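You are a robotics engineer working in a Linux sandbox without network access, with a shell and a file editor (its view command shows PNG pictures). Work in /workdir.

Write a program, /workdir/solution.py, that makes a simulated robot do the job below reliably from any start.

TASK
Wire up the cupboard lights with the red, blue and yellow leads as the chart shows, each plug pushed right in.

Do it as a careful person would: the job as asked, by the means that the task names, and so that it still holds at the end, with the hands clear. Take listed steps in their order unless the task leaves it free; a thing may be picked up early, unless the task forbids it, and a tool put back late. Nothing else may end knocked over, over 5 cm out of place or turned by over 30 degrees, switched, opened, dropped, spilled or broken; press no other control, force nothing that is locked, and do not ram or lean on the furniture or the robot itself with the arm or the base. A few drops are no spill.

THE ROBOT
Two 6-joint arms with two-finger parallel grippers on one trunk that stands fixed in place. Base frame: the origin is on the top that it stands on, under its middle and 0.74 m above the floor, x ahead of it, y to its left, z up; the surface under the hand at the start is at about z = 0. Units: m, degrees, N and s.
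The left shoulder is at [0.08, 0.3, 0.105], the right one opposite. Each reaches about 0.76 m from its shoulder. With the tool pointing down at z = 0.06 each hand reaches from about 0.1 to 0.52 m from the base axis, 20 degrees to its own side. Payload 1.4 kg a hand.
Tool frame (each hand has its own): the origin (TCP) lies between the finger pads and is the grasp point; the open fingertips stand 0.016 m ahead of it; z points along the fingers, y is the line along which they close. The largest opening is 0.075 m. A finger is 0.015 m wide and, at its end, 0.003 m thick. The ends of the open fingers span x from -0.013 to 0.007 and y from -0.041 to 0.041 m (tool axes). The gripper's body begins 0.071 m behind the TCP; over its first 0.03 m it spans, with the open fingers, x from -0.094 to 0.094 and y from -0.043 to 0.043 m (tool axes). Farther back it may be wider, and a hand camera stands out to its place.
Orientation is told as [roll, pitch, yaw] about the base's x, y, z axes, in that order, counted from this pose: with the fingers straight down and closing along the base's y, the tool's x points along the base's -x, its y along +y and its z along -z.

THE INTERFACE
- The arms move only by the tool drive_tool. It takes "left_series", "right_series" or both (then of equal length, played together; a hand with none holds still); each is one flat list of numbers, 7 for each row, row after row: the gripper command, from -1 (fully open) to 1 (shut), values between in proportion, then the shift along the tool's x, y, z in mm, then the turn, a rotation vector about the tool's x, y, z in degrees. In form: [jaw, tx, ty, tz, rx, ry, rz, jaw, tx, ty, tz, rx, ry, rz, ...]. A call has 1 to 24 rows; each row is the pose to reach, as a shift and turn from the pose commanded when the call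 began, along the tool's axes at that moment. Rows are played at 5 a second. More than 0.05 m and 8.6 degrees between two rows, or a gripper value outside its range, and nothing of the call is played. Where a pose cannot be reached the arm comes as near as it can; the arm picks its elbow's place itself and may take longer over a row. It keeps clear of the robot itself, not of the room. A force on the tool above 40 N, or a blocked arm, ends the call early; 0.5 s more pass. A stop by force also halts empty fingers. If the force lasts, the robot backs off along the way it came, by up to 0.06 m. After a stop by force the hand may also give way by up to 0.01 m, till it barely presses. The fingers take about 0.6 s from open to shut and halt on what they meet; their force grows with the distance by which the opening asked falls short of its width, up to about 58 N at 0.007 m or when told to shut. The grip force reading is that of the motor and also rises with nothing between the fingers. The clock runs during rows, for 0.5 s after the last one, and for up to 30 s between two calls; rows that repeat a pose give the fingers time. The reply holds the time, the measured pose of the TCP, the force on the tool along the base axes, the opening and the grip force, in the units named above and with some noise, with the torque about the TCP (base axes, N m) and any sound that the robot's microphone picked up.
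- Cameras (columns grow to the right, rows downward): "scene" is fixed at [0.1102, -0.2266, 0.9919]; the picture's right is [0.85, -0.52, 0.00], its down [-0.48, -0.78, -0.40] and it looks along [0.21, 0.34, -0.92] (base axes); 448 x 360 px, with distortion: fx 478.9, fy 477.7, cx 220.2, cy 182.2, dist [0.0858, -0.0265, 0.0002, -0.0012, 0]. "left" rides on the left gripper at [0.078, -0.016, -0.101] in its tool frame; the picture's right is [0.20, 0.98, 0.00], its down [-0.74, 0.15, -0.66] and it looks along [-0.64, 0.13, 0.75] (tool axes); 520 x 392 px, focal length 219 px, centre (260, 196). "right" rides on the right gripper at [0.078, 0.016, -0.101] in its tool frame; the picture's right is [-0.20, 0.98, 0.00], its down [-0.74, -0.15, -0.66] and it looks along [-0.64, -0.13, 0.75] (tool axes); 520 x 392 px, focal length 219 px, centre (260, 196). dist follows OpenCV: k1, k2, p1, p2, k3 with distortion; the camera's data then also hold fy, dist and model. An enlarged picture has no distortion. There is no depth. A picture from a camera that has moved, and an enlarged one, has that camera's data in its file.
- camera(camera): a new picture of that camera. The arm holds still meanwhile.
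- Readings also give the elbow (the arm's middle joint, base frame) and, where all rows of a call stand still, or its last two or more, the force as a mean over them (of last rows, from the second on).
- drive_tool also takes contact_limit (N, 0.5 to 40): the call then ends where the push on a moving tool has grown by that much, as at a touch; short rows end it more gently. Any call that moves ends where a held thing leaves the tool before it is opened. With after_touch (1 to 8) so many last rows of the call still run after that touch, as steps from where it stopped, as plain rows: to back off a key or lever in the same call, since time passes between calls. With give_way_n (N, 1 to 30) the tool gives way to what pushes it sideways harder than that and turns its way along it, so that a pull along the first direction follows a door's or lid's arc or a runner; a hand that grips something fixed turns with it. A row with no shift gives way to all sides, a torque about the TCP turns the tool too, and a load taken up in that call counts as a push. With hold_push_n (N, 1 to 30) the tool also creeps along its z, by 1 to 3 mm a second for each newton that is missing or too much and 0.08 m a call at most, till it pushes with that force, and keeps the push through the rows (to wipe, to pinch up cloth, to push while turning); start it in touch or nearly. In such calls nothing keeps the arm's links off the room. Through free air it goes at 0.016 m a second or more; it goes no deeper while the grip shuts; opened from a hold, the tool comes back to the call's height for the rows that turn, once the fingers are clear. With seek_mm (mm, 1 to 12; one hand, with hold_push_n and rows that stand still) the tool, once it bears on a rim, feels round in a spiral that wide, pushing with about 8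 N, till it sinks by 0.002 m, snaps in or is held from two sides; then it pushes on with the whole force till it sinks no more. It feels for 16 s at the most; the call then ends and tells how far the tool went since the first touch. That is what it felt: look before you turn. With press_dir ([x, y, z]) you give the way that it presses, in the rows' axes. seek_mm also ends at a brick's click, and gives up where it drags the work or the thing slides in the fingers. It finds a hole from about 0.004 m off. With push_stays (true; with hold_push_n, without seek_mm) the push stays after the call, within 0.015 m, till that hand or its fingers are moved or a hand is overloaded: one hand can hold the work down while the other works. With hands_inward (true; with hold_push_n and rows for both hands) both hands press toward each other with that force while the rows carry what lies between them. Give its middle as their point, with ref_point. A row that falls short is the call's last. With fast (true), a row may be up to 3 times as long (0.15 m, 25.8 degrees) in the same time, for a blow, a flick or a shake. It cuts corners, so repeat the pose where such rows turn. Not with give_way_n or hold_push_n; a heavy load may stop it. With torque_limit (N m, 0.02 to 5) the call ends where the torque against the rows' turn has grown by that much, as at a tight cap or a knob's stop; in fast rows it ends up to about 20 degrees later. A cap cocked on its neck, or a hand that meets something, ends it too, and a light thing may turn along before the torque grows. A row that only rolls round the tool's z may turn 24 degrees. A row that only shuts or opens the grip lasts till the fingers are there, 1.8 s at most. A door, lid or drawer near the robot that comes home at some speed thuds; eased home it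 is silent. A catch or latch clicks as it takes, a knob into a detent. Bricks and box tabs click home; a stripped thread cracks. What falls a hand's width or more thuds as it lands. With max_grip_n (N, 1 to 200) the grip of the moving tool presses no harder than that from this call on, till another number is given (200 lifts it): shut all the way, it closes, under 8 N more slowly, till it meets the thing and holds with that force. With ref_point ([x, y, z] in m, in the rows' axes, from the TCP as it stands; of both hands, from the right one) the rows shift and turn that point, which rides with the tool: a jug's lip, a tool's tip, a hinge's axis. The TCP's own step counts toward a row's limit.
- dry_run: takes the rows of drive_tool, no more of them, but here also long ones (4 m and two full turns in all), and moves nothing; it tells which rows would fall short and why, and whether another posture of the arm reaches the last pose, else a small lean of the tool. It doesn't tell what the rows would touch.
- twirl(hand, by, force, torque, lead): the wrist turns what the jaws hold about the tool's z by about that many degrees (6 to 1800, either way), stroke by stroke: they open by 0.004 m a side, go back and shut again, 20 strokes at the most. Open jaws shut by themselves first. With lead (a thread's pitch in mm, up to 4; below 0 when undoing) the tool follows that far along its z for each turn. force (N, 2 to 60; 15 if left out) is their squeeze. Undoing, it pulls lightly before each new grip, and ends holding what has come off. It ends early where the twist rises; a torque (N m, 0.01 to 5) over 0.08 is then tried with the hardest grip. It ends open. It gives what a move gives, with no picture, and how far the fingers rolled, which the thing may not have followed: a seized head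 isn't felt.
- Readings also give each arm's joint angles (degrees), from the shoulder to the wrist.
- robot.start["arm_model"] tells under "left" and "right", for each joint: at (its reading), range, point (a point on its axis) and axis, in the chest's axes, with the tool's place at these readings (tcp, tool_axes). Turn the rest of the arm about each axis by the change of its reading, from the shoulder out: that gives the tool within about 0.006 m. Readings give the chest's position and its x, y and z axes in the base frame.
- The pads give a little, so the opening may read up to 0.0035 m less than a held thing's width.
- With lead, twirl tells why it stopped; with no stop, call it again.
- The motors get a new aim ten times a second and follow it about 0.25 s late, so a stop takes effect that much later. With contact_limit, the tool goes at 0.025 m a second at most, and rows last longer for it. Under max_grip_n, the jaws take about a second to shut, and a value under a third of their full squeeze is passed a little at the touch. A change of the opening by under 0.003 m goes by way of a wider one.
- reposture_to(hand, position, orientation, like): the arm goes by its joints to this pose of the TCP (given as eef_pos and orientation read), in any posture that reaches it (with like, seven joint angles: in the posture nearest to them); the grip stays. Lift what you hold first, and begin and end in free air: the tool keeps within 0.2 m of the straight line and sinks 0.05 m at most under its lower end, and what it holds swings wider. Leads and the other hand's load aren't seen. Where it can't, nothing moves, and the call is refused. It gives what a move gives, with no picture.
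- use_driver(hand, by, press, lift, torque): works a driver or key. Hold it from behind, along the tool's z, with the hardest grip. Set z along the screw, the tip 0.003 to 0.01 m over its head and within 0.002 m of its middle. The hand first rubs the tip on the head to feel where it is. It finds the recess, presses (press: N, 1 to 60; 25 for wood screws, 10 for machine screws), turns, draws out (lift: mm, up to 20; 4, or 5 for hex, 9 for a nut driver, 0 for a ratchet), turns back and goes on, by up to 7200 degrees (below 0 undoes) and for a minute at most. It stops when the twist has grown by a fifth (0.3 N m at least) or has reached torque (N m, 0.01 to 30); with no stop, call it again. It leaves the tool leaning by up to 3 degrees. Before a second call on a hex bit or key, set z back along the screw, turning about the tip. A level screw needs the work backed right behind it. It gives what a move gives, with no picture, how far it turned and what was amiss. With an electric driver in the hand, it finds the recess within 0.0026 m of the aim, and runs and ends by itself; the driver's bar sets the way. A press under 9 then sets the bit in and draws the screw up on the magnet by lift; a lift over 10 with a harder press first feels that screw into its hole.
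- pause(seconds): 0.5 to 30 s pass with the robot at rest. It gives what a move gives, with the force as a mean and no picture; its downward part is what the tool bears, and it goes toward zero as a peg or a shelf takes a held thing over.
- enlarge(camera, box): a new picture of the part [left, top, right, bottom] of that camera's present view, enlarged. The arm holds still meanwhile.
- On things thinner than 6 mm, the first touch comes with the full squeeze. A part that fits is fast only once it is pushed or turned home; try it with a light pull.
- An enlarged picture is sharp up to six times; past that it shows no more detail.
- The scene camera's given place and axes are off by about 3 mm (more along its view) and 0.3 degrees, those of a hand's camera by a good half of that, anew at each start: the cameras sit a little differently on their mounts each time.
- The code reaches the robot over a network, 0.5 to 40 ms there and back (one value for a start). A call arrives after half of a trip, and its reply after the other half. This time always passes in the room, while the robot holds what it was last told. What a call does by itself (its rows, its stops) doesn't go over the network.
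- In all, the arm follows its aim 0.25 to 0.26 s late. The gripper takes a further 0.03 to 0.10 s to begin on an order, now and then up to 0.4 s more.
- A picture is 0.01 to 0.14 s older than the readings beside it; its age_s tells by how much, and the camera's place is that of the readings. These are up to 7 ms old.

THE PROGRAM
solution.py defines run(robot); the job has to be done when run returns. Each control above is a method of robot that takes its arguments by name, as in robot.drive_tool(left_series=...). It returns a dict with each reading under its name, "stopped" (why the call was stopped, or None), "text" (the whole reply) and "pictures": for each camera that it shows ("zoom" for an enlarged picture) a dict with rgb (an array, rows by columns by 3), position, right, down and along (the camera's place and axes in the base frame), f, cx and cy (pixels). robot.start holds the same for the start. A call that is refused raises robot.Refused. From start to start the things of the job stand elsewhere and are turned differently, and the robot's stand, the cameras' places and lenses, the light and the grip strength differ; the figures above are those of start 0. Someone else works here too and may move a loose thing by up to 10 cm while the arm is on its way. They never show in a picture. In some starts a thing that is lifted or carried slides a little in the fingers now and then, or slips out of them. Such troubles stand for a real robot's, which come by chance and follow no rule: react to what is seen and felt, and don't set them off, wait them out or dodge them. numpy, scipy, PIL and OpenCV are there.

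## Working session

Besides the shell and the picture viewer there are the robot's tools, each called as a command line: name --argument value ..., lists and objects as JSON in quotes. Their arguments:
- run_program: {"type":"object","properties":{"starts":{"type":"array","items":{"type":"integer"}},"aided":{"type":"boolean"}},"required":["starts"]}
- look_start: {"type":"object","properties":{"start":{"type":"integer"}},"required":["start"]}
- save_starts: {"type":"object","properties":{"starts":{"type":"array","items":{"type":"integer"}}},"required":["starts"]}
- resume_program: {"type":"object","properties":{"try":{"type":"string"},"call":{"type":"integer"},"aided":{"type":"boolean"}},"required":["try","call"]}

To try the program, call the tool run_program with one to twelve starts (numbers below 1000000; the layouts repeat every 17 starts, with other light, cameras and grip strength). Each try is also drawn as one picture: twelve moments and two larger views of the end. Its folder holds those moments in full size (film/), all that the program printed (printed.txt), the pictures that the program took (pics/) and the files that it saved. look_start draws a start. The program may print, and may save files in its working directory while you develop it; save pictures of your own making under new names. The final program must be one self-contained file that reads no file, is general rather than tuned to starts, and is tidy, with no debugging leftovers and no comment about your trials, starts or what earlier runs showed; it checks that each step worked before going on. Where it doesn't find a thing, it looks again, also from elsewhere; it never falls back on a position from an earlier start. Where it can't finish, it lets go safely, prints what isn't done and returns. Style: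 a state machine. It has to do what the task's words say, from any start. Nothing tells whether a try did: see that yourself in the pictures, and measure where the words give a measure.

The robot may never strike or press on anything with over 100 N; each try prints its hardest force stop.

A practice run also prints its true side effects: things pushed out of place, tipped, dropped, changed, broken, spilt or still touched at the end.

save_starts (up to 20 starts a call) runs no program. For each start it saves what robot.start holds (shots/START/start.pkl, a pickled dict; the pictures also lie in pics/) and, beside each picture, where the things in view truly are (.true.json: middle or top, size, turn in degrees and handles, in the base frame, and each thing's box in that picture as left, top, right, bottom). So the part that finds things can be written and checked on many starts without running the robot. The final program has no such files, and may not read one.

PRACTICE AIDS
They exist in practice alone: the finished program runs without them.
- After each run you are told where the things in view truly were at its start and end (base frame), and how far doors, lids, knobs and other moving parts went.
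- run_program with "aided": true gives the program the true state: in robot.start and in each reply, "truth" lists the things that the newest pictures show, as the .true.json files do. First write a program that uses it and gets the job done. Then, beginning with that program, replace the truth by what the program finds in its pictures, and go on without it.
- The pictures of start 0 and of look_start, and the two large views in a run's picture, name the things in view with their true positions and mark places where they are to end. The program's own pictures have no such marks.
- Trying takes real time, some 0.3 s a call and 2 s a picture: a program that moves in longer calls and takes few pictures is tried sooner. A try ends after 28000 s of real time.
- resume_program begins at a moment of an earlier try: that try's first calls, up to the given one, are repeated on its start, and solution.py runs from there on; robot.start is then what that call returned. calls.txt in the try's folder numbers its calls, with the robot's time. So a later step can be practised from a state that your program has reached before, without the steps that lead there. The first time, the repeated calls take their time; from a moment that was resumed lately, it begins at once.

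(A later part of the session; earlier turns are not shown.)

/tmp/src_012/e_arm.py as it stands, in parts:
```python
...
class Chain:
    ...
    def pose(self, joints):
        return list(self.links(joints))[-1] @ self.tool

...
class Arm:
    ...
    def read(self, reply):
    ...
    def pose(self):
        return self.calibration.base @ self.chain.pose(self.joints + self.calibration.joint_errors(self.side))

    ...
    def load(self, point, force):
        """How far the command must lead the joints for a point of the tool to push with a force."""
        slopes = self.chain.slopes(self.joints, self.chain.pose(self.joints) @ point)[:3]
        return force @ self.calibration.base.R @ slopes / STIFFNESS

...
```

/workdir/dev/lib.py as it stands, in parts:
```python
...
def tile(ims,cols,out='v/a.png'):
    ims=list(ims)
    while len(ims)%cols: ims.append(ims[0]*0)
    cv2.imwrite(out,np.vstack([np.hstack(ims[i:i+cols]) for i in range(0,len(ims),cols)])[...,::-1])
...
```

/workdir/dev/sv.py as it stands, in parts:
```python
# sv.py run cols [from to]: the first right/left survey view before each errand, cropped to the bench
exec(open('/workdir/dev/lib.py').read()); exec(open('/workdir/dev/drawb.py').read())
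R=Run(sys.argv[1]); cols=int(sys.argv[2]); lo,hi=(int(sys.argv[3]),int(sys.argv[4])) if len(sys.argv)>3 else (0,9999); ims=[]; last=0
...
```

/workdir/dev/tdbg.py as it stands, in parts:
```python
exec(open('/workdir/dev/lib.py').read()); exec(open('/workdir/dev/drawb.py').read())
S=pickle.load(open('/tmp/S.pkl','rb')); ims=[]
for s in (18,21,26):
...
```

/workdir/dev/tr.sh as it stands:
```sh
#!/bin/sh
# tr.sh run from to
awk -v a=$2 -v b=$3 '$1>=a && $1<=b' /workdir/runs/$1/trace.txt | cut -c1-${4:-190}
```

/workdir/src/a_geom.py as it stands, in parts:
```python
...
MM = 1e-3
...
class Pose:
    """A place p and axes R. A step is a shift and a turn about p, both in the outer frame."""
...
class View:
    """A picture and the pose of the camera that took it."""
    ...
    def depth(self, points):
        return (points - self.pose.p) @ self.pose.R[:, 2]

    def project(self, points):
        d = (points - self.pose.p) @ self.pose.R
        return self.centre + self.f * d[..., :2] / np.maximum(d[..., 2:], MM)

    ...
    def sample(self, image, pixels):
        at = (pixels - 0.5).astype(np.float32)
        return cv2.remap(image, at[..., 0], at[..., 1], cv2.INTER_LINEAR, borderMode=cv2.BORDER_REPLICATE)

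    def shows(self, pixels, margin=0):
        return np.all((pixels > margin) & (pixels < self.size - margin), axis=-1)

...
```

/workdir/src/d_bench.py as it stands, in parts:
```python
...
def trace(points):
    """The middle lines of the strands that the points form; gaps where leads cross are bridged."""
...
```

View /workdir/v/a.png

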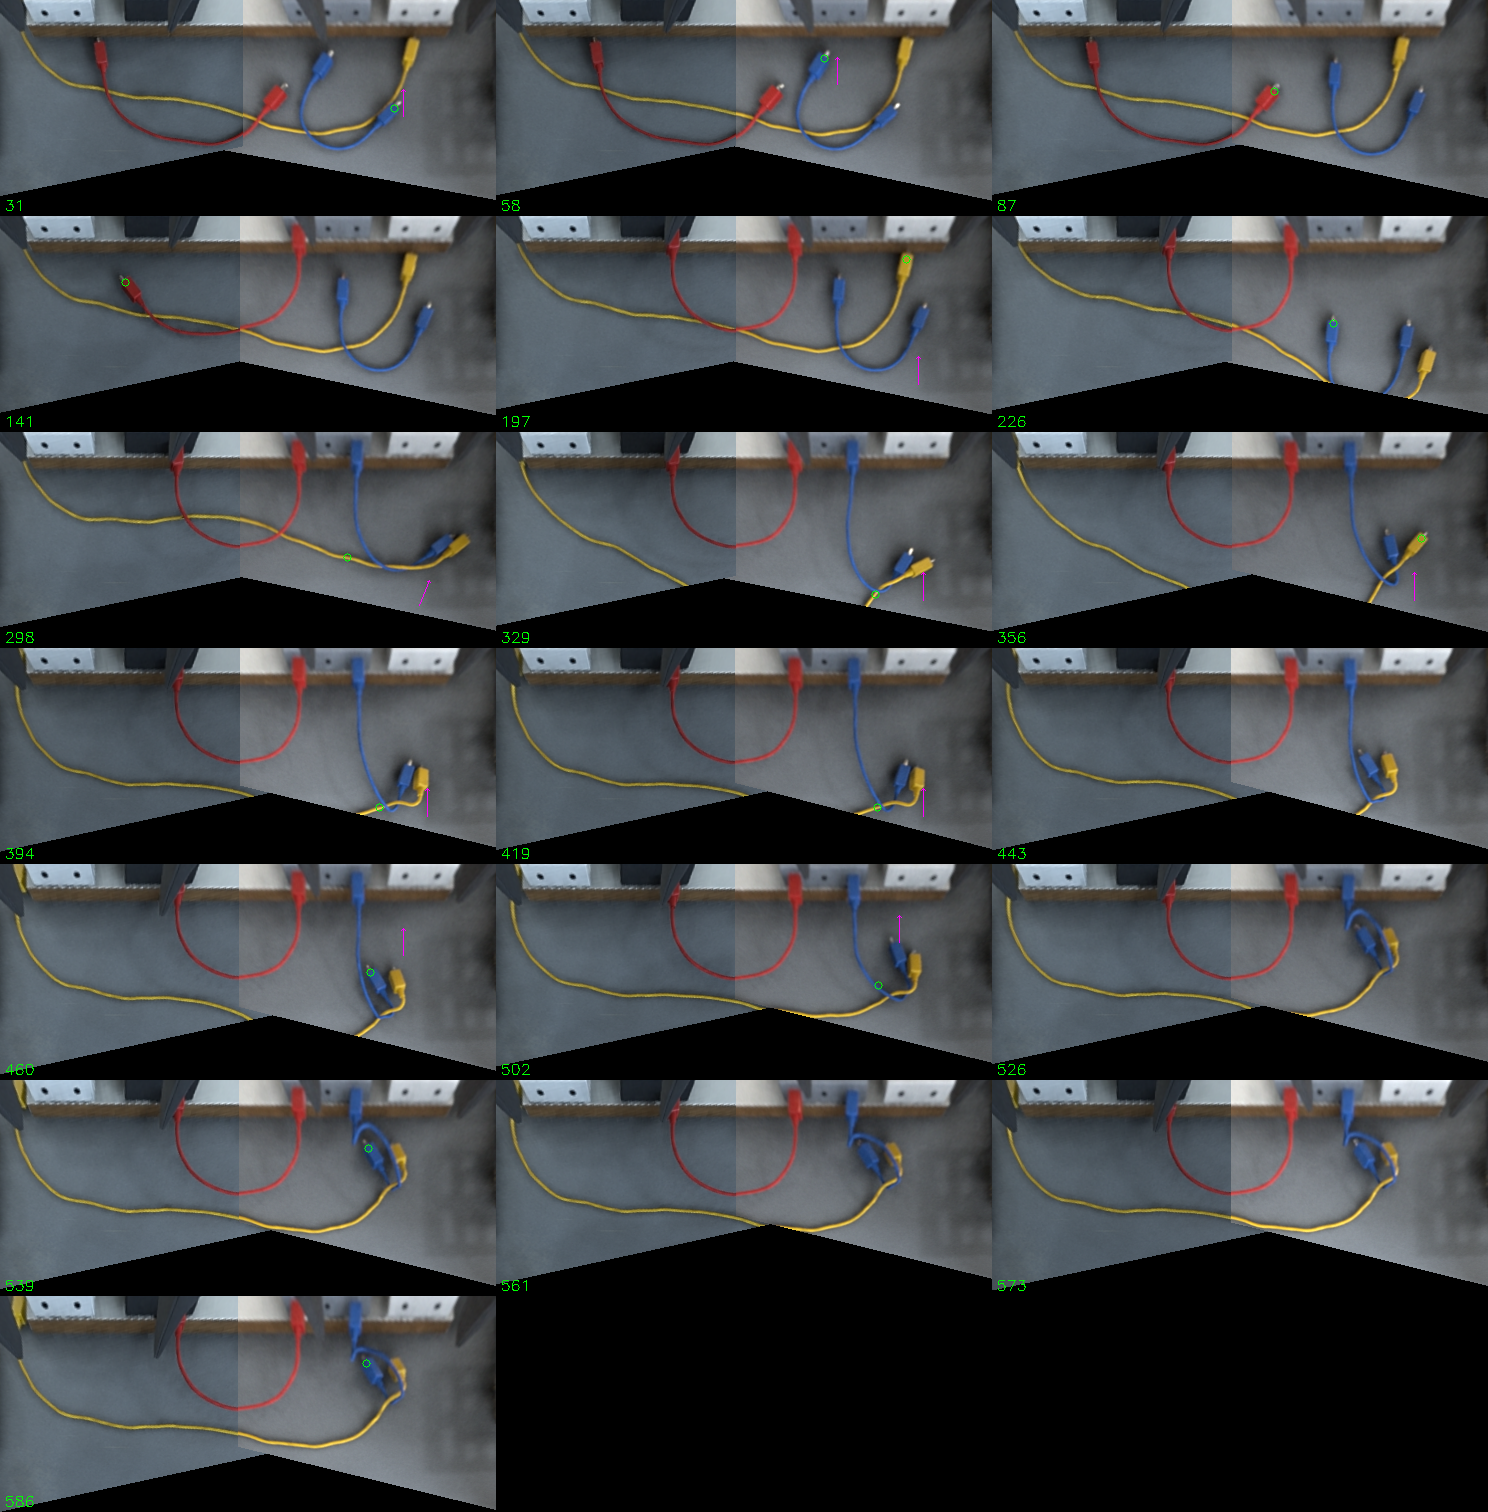

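```bash
cd /workdir && cat > dev/tlay.py <<'E'
exec(open('/workdir/dev/lib.py').read())
S=pickle.load(open('/tmp/S.pkl','rb')); ims=[]; k=1.3
print([(i,v[0],v[1],np.round(v[3][0]/MM)) for i,v in enumerate(S[17]['views'])])
for s in sorted(S):
    d=S[s]; vs=[View(v[2],Pose(*v[3])) for v in d['views']]
    xs=np.arange(10,-200,-1/k)*MM; ys=np.arange(60,-240,-1/k)*MM
    P=np.stack(np.broadcast_arrays(xs[:,None],ys[None],.005),-1); out=np.zeros(P.shape,np.float32); best=np.zeros(P.shape[:2])
    for v in vs:
        px=v.project(P); res=v.shows(px,3)*v.f/np.maximum(v.depth(P),.05)/(abs(P[...,1]-v.pose.p[1])+.3); m=res>best; best[m]=res[m]; out[m]=v.sample(v.rgb,px)[m]
    im=np.clip(out*1.3,0,255).astype(np.uint8); cv2.putText(im,str(s-17),(4,im.shape[0]-6),0,.6,(0,255,0),1); ims.append(im)
tile(ims,4)
E
python3 dev/tlay.py
```

```text
[(0, 'left', 'camera', array([-215.,  133.,  263.])), (1, 'left', 'enlarge', array([-215.,  133.,  263.])), (2, 'left', 'enlarge', array([-215.,  133.,  263.])), (3, 'right', 'camera', array([-215., -134.,  261.])), (4, 'right', 'enlarge', array([-216., -134.,  261.])), (5, 'right', 'enlarge', array([-216., -134.,  261.])), (6, 'left', 'camera', array([-191.,  179.,  243.])), (7, 'left', 'enlarge', array([-191.,  179.,  243.])), (8, 'left', 'enlarge', array([-191.,  179.,  243.])), (9, 'right', 'camera', array([-192., -180.,  241.])), (10, 'right', 'enlarge', array([-192., -180.,  241.])), (11, 'right', 'enlarge', array([-192., -180.,  241.]))]
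```

View /workdir/v/a.png

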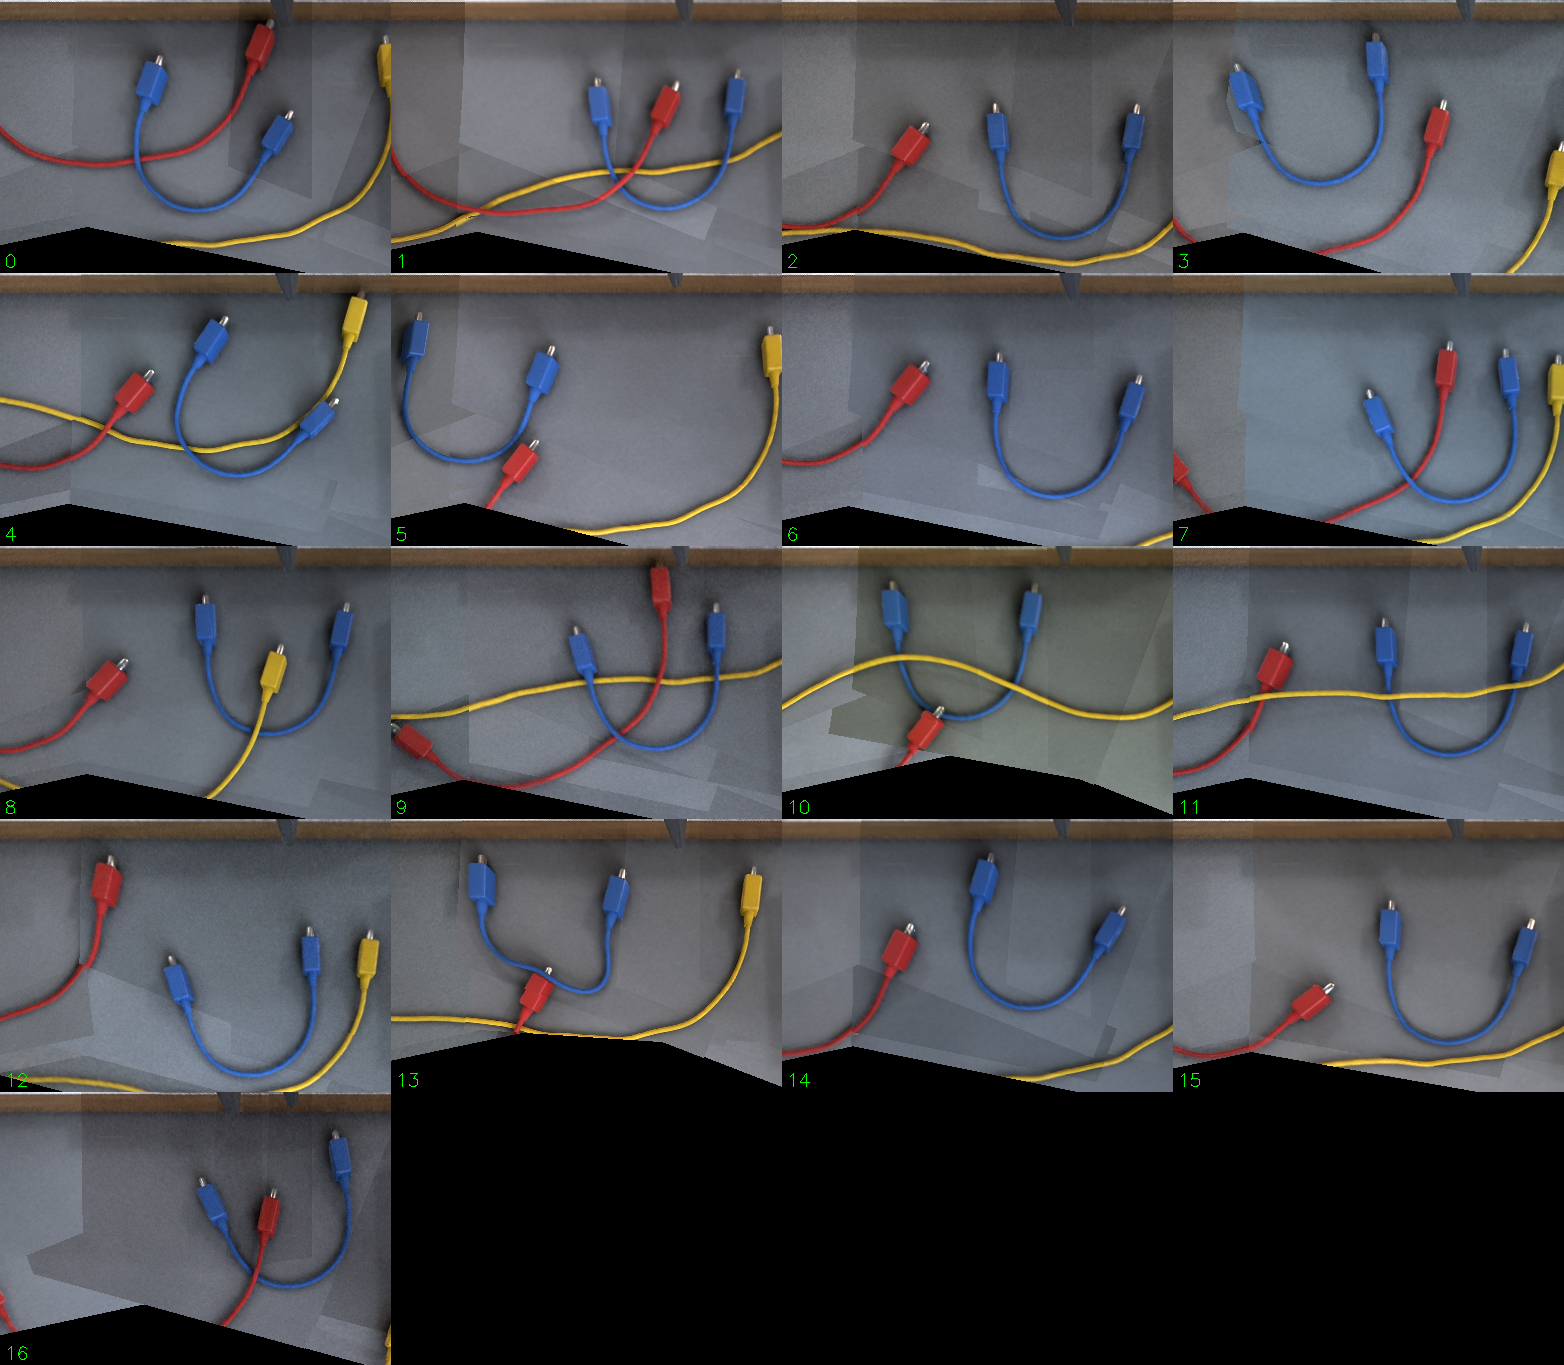

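```bash
cd /workdir && t() { dev/tr.sh $1 $2 $3 200 | grep -v plugs | sed 's/  */ /g'; echo; }; t 014_start3 80 86; t 014_start3 100 107; t 014_start3 166 172;  t 014_start4 35 41; t 014_start3 354 362
```

```text
80 view 7 r [-104.6 -156.5 42.7] [ -0.5 -14.4 -51. ] 
80 follow [ -96.7 -170.8 6.6] h-54
81 drive r [-106.2 -159.8 16. ] [ -0.7 -15.2 -53.5] F [ 0.9 -1. 2.2] lag [ 0.2 0.2 0.7 -0.3 0.5 0.8] gap 28.4 
82 view 5 r [-105.8 -158.7 16.3] [ -0.4 -15.2 -53.2] 
82 follow [ -95.2 -171.4 6.5] h-52
83 drive r [-105.5 -160. 3.1] [ -0.6 -15.1 -51.7] F [-0.9 0.4 6.2] lag [-0.5 0.3 0.9 -0.8 0.5 -0.5] gap 28.4 
84 view 4 r [-105.5 -158.8 3. ] [ -0.4 -15.2 -51.6] 
84 follow [ -97. -170.6 6.5] h-53
85 drive r [-103.2 -157.6 3.2] [ 0.1 -15.2 -52.1] F [0.9 0.6 7.1] lag [-0.4 0.3 1. -0.3 0.4 -0.9] gap 13.0 
86 view 0 r [-103.2 -157.6 3.2] [ 0.1 -15.2 -52.1] tip [-89.4 -95.7 -24.2] [ -0.6 -0.7 -53.5]
86 locate [ -96.4 -170.6 6.7] h-54 share 0.43 step [-1.6 -1.1 0. ] [-0.2 0.1 -0.9]
86 STATE TAKE_PLUG -> RECOVER

100 view 5 r [-100.1 -161.6 14.2] [ -0.7 -15.1 -55.2] 
100 follow [ -90.9 -173.7 6.7] h-56
101 drive r [-102.3 -163.5 3.1] [ -0.8 -15.2 -55.3] F [ 0.4 -0.5 5.2] lag [ 0. 0.7 0.4 -0.8 0.4 0.5] gap 32.4 
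102 view 4 r [-101.6 -162.9 3. ] [ -0.6 -15.1 -55.2] 
102 follow [ -92.5 -172.3 6.6] h-57
103 drive r [-101.3 -163.6 2.8] [ -0.6 -15.3 -56.2] F [0.4 0.2 5.5] lag [ 0.1 0.6 0.4 -0.9 0.4 -0.4] gap 12.2 
104 view 0 r [-101.3 -163.6 2.8] [ -0.6 -15.3 -56.2] tip [-87.7 -99.8 -24.5] [ 0.1 -0.7 -58. ]
104 locate [ -95.5 -176. 6.5] h-58 share 0.52 step [-3.1 -2.9 0.1] [-0. 0.1 0.2]
104 STATE TAKE_PLUG -> CARRY
105 drive r [ -76.9 -145.4 44.4] [ 5.4 -15.7 -57.7] F [2.8 2.7 0.3] lag [0. 0. 0. 0. 0. 0.] gap 12.2 stopped in row 8 (right hand): the force on the tool passed its limit at 40 N (the readings
105 STATE CARRY -> HINDERED
106 drive r [ -76.5 -145.2 43.9] [ 5.6 -15.7 -57.9] F [2.5 3. 1.1] lag [ 0. 0. -0.2 0.3 -0. -0.1] gap 12.2 

166 view 0 l [-132.9 78.3 13.1] [ 1.8 -13.6 27.5] 
166 follow [-111.7 81.8 6.6] h27
167 drive l [-135.2 80.8 1.6] [ 2.2 -13.5 27.4] F [ 1.4 -0. 4.6] lag [-0.4 0.5 0.2 -2.5 1.1 -1.4] gap 31.7 
168 view 0 l [-135.2 80.8 1.6] [ 2.2 -13.5 27.4] 
168 follow [-112.2 84.1 6.6] h26
169 drive l [-133.3 81. 13.8] [ 0.7 -14.1 27.1] F [-0.8 -0.7 -2.7] lag [-0.5 -0.2 -1.8 -0.6 1. -1.8] gap 32.0 
170 view 0 l [-133.3 81. 13.8] [ 0.7 -14.1 27.1] 
170 follow [-111.4 84.5 6.6] h27
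171 drive l [-135.4 82.6 1.5] [ 1.7 -13.7 26.9] F [-0.2 -0.4 1.9] lag [-0.7 1. -0.3 -1.9 1.1 -1. ] gap 32.0 
172 view 0 l [-135.4 82.6 1.5] [ 1.7 -13.7 26.9] 
172 follow None
172 STATE TAKE_PLUG -> RECOVER

35 view 7 r [-103.5 -182.6 45.8] [ -0.3 -15.3 -44.9] 
35 follow [ -94.6 -191.8 6.6] h-44
36 drive r [-105.2 -182. 17.6] [ -0.4 -15.1 -43.6] F [1.1 0. 1.4] lag [ 0.2 0.4 0.8 -0.6 -0.6 -0.6] gap 32.1 
37 view 4 r [-105.3 -182.4 18.1] [ -0.4 -15.2 -43.7] 
37 follow [ -95.1 -191.7 6.6] h-43
38 drive r [-106.2 -180.9 4. ] [ -0.1 -14.7 -42.9] F [ 0.4 -0.1 1.6] lag [ 0.2 0.6 0.6 -0.5 -0.3 -0.3] gap 32.1 
39 view 4 r [-106.1 -180.9 4.4] [ -0. -14.8 -42.9] 
39 follow [ -95.8 -191.4 6.5] h-45
40 drive r [-106.4 -180.9 4.2] [ -0. -14.7 -43.4] F [-0.6 -0.1 4.2] lag [ 0.3 0.6 0.6 -0.6 -0.3 -0.8] gap 12.4 
41 view 0 r [-106.4 -180.9 4.2] [ -0. -14.7 -43.4] 
41 locate [ -96.3 -193.1 6.4] h-46 share 0.41 step [-0.1 -1.7 0.1] [-1.9 2.1 -0.8]
41 STATE TAKE_PLUG -> RECOVER

354 drive r [ -12.4 -196.7 31.5] [ -1.1 -22.1 -0.2] F [-13. -0.3 -3.9] lag [ -1.2 -0.1 -3.2 -13.4 7. -1.1] gap 11.9 
355 view 7 r [ -13.4 -197.4 31.2] [ -1.3 -22. -0.1] tip [ 7.2 -0.2 -0.5] [-0.2 -0.2 0.2]
356 drive r [ -11.1 -196.6 31.5] [ -1. -22.4 -0.4] F [-17. 1.2 -5.6] lag [ -1.7 -0.2 -4.6 -17.7 9. -1.1] gap 11.9 
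357 view 7 r [ -12.5 -197.5 31.2] [ -1.3 -22.2 -0.1] tip [ 8.2 -0.3 -0.5] [-0.2 -0.4 0.2]
357 STATE PUSH -> LET_GO
358 drive r [ -14.9 -200.3 30.7] [ -1.7 -21.5 0.2] F [ 1.5 1.4 -0.2] lag [ 0.2 0.1 -0.1 -0.8 0. 0.3] gap 11.9 
359 drive r [ -13.5 -200.8 30.9] [ -1.6 -21.7 -0.2] F [ 0.7 1. -1. ] lag [ 0.3 0.1 -0.1 -0.8 -0.1 0.2] gap 24.1 
360 drive r [ -14. -199.5 79. ] [ -0.1 -23.8 -1.3] F [ 0.9 0.1 -1.6] lag [ 0.7 0.2 -1.1 1.5 0.6 0.4] gap 24.1 
361 view 11 r [ -13.5 -199.6 78.7] [ 0.3 -23.6 -1.9] 
362 view 2 r [ -13.5 -199.6 78.7] [ 0.3 -23.6 -1.9] 
362 locate [ -3.8 -198.3 31.3] h-4 share 0.99 step [-3.8 0.7 0.3] [ 1.3 -1.5 -3.8]
362 STATE LET_GO -> TAKE_IN_SOCKET
```

```bash
cd /workdir && cat > dev/aims.py <<'E'
import sys,re
for run in sys.argv[1:]:
    T=open(run+'/trace.txt').read().split('\n'); seq=[]; on=False; sock=''
    for l in T:
        if 'ERRAND' in l and 'None' not in l.split()[2:3]: sock=' '.join(l.split()[2:6])
        if re.search(r'-> AIM$',l) and not on: on=True; seq=[]; continue
        if on and ' view ' in l and 'tip' in l:
            t=[float(x) for x in re.search(r'tip \[(.*?)\]',l).group(1).split()]; s='%.1f,%.1f,%.1f'%tuple(t)
            if (not seq or s!=seq[-1]) and t[0]>-12: seq.append(s)
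        if on and 'snap' in l: seq.append('SNAP')
        if on and 'blocked' in l: seq.append('BLOCKED')
        if on and 'STATE' in l:
            if l.endswith('PUSH'): seq.append('|'); continue
            print(run[-7:],l.split()[0],sock[:16],' '.join(seq),l.split()[-1] if 'LET_GO' not in l else ''); seq=[]; on=l.endswith('AIM')
E
python3 dev/aims.py runs/014_start[0125] | cut -c1-220
```

```text
_start0 92 red switch IN ri -8.6,1.2,-0.0 -4.0,-0.1,0.5 -1.0,0.7,0.1 -0.1,-0.0,0.6 | 1.3,0.0,0.6 2.5,-0.0,0.7 3.8,0.0,0.7 4.8,-0.1,0.7 SNAP 8.9,-0.1,0.6 
_start0 138 red driver OUT l -7.3,-0.8,0.7 -3.8,0.1,-0.1 -1.5,-0.2,-0.2 -0.3,-0.4,0.8 | 1.0,-0.2,0.6 2.2,-0.2,0.7 3.3,-0.2,0.6 4.2,-0.2,0.7 SNAP 8.7,-0.2,0.6 
_start0 207 blue switch OUT  -8.6,-0.3,-0.2 -4.3,0.1,-0.8 -0.3,1.1,1.0 0.3,-0.1,0.2 | 1.7,-0.1,0.2 2.7,-0.1,0.2 4.5,-0.1,0.2 5.1,-0.1,0.2 SNAP 9.6,-0.2,-0.0 
_start0 255 blue light B IN -7.1,0.9,1.5 -3.1,1.1,0.5 -0.6,-0.2,-0.8 0.2,0.2,0.3 | 1.6,0.2,0.1 2.8,0.2,0.3 4.1,0.2,0.3 4.6,0.2,0.3 5.2,0.2,0.3 SNAP 9.2,0.1,0.3 
_start0 324 yellow light B L -8.7,-0.4,0.5 -4.3,0.2,-0.8 -0.5,-0.0,0.6 0.0,-0.1,0.5 | 1.2,-0.0,0.5 2.2,-0.1,0.6 3.4,-0.1,0.7 4.2,-0.1,0.6 SNAP 8.7,-0.2,0.6 
_start0 372 yellow light A I -6.9,-0.9,1.2 -4.2,-1.0,-1.1 -1.9,-0.5,0.1 0.4,-0.1,0.4 | 1.0,-0.1,0.5 1.7,-0.1,0.6 3.1,-0.1,0.7 4.2,-0.1,0.6 4.4,-0.1,0.7 SNAP 8.9,-0.1,0.6 
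_start1 92 red switch IN ri -10.3,-1.1,0.1 -4.6,1.7,-0.5 -0.6,0.6,0.3 0.5,-0.3,-0.1 | 2.0,-0.1,-0.1 3.6,-0.1,-0.0 5.1,-0.1,-0.1 6.2,-0.1,-0.1 SNAP 10.4,-0.2,-0.3 
_start1 146 red driver OUT l -8.4,-0.9,-1.5 -5.5,2.0,-0.6 -0.7,-0.3,-0.0 0.3,0.0,0.6 | 1.2,-0.1,0.8 2.2,0.1,0.5 3.7,0.1,0.6 4.7,0.1,0.5 SNAP 9.0,0.1,0.4 
_start1 477 blue switch OUT  -8.9,0.2,-2.3 -4.8,0.6,-3.0 -1.2,-0.1,-0.5 -0.4,-1.2,-2.9 AIM
_start1 492 blue switch OUT  -10.8,-1.3,-3.4 -5.4,-0.5,-3.8 -2.0,-0.3,-1.0 -0.4,-0.3,-3.4 AIM
_start1 515 blue switch OUT  -9.9,0.2,-3.5 -4.9,-0.2,-3.5 -0.5,0.1,0.5 -0.4,0.1,0.4 | 0.9,0.1,0.4 2.4,0.1,0.5 3.9,0.2,0.4 4.8,0.2,0.4 SNAP 9.1,0.1,0.4 
_start1 567 blue light B IN -6.3,1.5,-1.1 -4.5,0.1,-0.1 -3.6,-1.8,-4.5 0.5,0.1,0.2 | 1.4,0.2,0.1 2.5,0.2,0.1 3.6,0.2,0.2 4.4,0.1,0.2 4.9,0.1,0.3 SNAP 9.0,0.1,0.3 
_start1 606 yellow light B L -6.4,1.4,0.6 -5.9,-1.7,-4.5 -0.3,-0.3,0.3 -1.3,-1.1,-5.4 AIM
_start1 621 yellow light B L -10.7,0.1,-1.7 -4.9,0.5,-3.7 -2.5,-1.3,-2.2 0.3,-0.3,-3.4 AIM
_start1 636 yellow light B L -7.3,1.0,-0.3 -6.3,0.9,-4.5 -0.8,-0.8,-0.5 -0.6,-0.9,-5.2 AIM
_start1 661 yellow light B L -8.1,0.9,-5.3 -7.0,-0.6,-4.4 -4.2,-1.4,-6.1 1.1,-0.1,0.5 | 1.2,-0.1,0.5 1.1,-0.1,0.7 2.1,-0.2,0.8 4.4,-0.1,0.6 5.3,-0.2,0.6 SNAP 9.3,-0.2,0.4 
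_start1 713 yellow light A I -7.5,0.7,-0.6 -5.5,0.7,-0.5 -1.1,0.6,0.2 -0.4,0.1,0.8 | 0.2,0.1,0.7 1.2,0.1,0.8 2.3,0.1,0.9 3.4,0.1,0.9 3.6,0.2,1.0 SNAP 8.0,0.1,1.0 
_start2 54 red switch IN ri -8.6,-0.4,-0.3 -3.1,0.8,0.5 0.1,0.6,2.1 0.4,-0.1,-1.9 AIM
_start2 79 red switch IN ri -8.9,-1.4,-0.9 -3.6,-0.0,0.3 -1.5,0.1,-0.3 0.6,-0.0,0.3 | 1.6,-0.1,0.3 3.1,-0.1,0.3 4.4,-0.0,0.3 5.5,-0.1,0.3 6.0,-0.1,0.3 SNAP 9.8,-0.2,0.1 
_start2 125 red driver OUT l -8.3,-1.2,-0.1 -3.8,-0.5,0.1 -2.8,1.0,-0.6 0.4,-0.1,0.7 | 1.3,-0.3,0.7 2.5,-0.1,0.6 3.8,-0.2,0.7 4.8,-0.1,0.6 SNAP 8.9,-0.2,0.6 
_start2 217 blue switch OUT  -8.0,0.6,0.3 -5.9,-1.4,-0.9 -0.1,0.0,0.3 0.0,-0.0,0.2 | 1.5,-0.0,0.3 2.8,-0.0,0.2 3.8,0.0,0.2 5.0,0.0,0.2 SNAP 9.3,-0.1,0.1 
_start2 270 blue light B IN -8.2,0.6,0.4 -4.9,-0.7,-0.1 -1.9,-1.4,-0.2 0.2,0.3,0.4 | 1.1,0.3,0.4 2.3,0.3,0.5 3.5,0.2,0.6 4.0,0.2,0.6 4.6,0.2,0.7 SNAP 8.7,0.2,0.6 
_start2 324 yellow light B L -8.2,-1.0,-0.2 -4.8,0.6,-0.3 -1.6,-0.7,-0.0 0.5,-0.0,0.1 | 1.3,-0.3,0.6 2.2,-0.3,0.6 3.6,-0.3,0.4 4.8,-0.3,0.4 5.5,-0.3,0.4 SNAP 9.6,-0.2,0.2 
_start2 372 yellow light A I -8.5,-0.1,-0.5 -2.9,0.1,0.8 -2.1,0.3,-0.1 0.6,-0.1,0.5 | 1.4,-0.1,0.7 2.5,-0.0,0.8 3.5,-0.0,0.8 4.2,0.1,1.1 4.6,0.1,1.2 SNAP 8.8,-0.0,0.8 
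_start5 84 red switch IN ri -10.0,-0.5,-0.3 -3.2,0.9,0.7 -1.8,-0.5,0.4 0.8,-0.0,0.2 | 2.2,-0.1,0.2 3.7,-0.0,0.2 5.0,-0.0,0.2 6.0,-0.0,0.2 SNAP 9.8,-0.2,-0.1 
_start5 130 red driver OUT l -8.2,0.7,-0.4 -4.6,0.2,-0.7 -0.3,-0.4,0.1 0.2,-0.3,0.6 | 1.9,-0.3,0.7 2.9,-0.2,0.5 4.4,-0.2,0.3 5.0,-0.2,0.4 SNAP 8.9,-0.3,0.4 
_start5 199 blue switch OUT  -4.9,0.7,1.1 -4.3,0.3,1.1 -1.4,-0.5,0.1 -0.0,0.1,0.4 | 1.1,0.0,0.5 1.9,0.0,0.5 3.4,0.0,0.4 4.4,0.0,0.4 SNAP 9.0,-0.0,0.4 
_start5 247 blue light B IN -9.0,-0.2,0.0 -2.3,0.3,0.7 -1.9,-0.0,0.4 -0.2,0.3,0.5 | 1.3,0.3,0.5 2.9,0.2,0.6 3.4,0.2,0.6 3.9,0.2,0.6 4.8,0.2,0.6 SNAP 8.8,0.2,0.6 
_start5 320 yellow light B L -7.7,1.0,1.2 -6.3,0.5,-0.7 0.0,-0.0,0.5 0.1,-0.1,0.5 | 1.3,-0.0,0.5 2.6,-0.0,0.4 4.0,-0.1,0.5 4.8,-0.0,0.4 5.1,-0.1,0.6 SNAP 9.0,-0.2,0.6 
_start5 366 yellow light A I -9.0,0.3,-2.8 -3.8,-0.8,0.0 -2.7,-0.8,-0.5 -0.3,-0.4,1.0 | 0.3,-0.3,1.2 0.4,-0.2,1.5 2.1,-0.3,1.4 2.6,-0.2,1.5 SNAP 8.0,-0.3,1.2 
```

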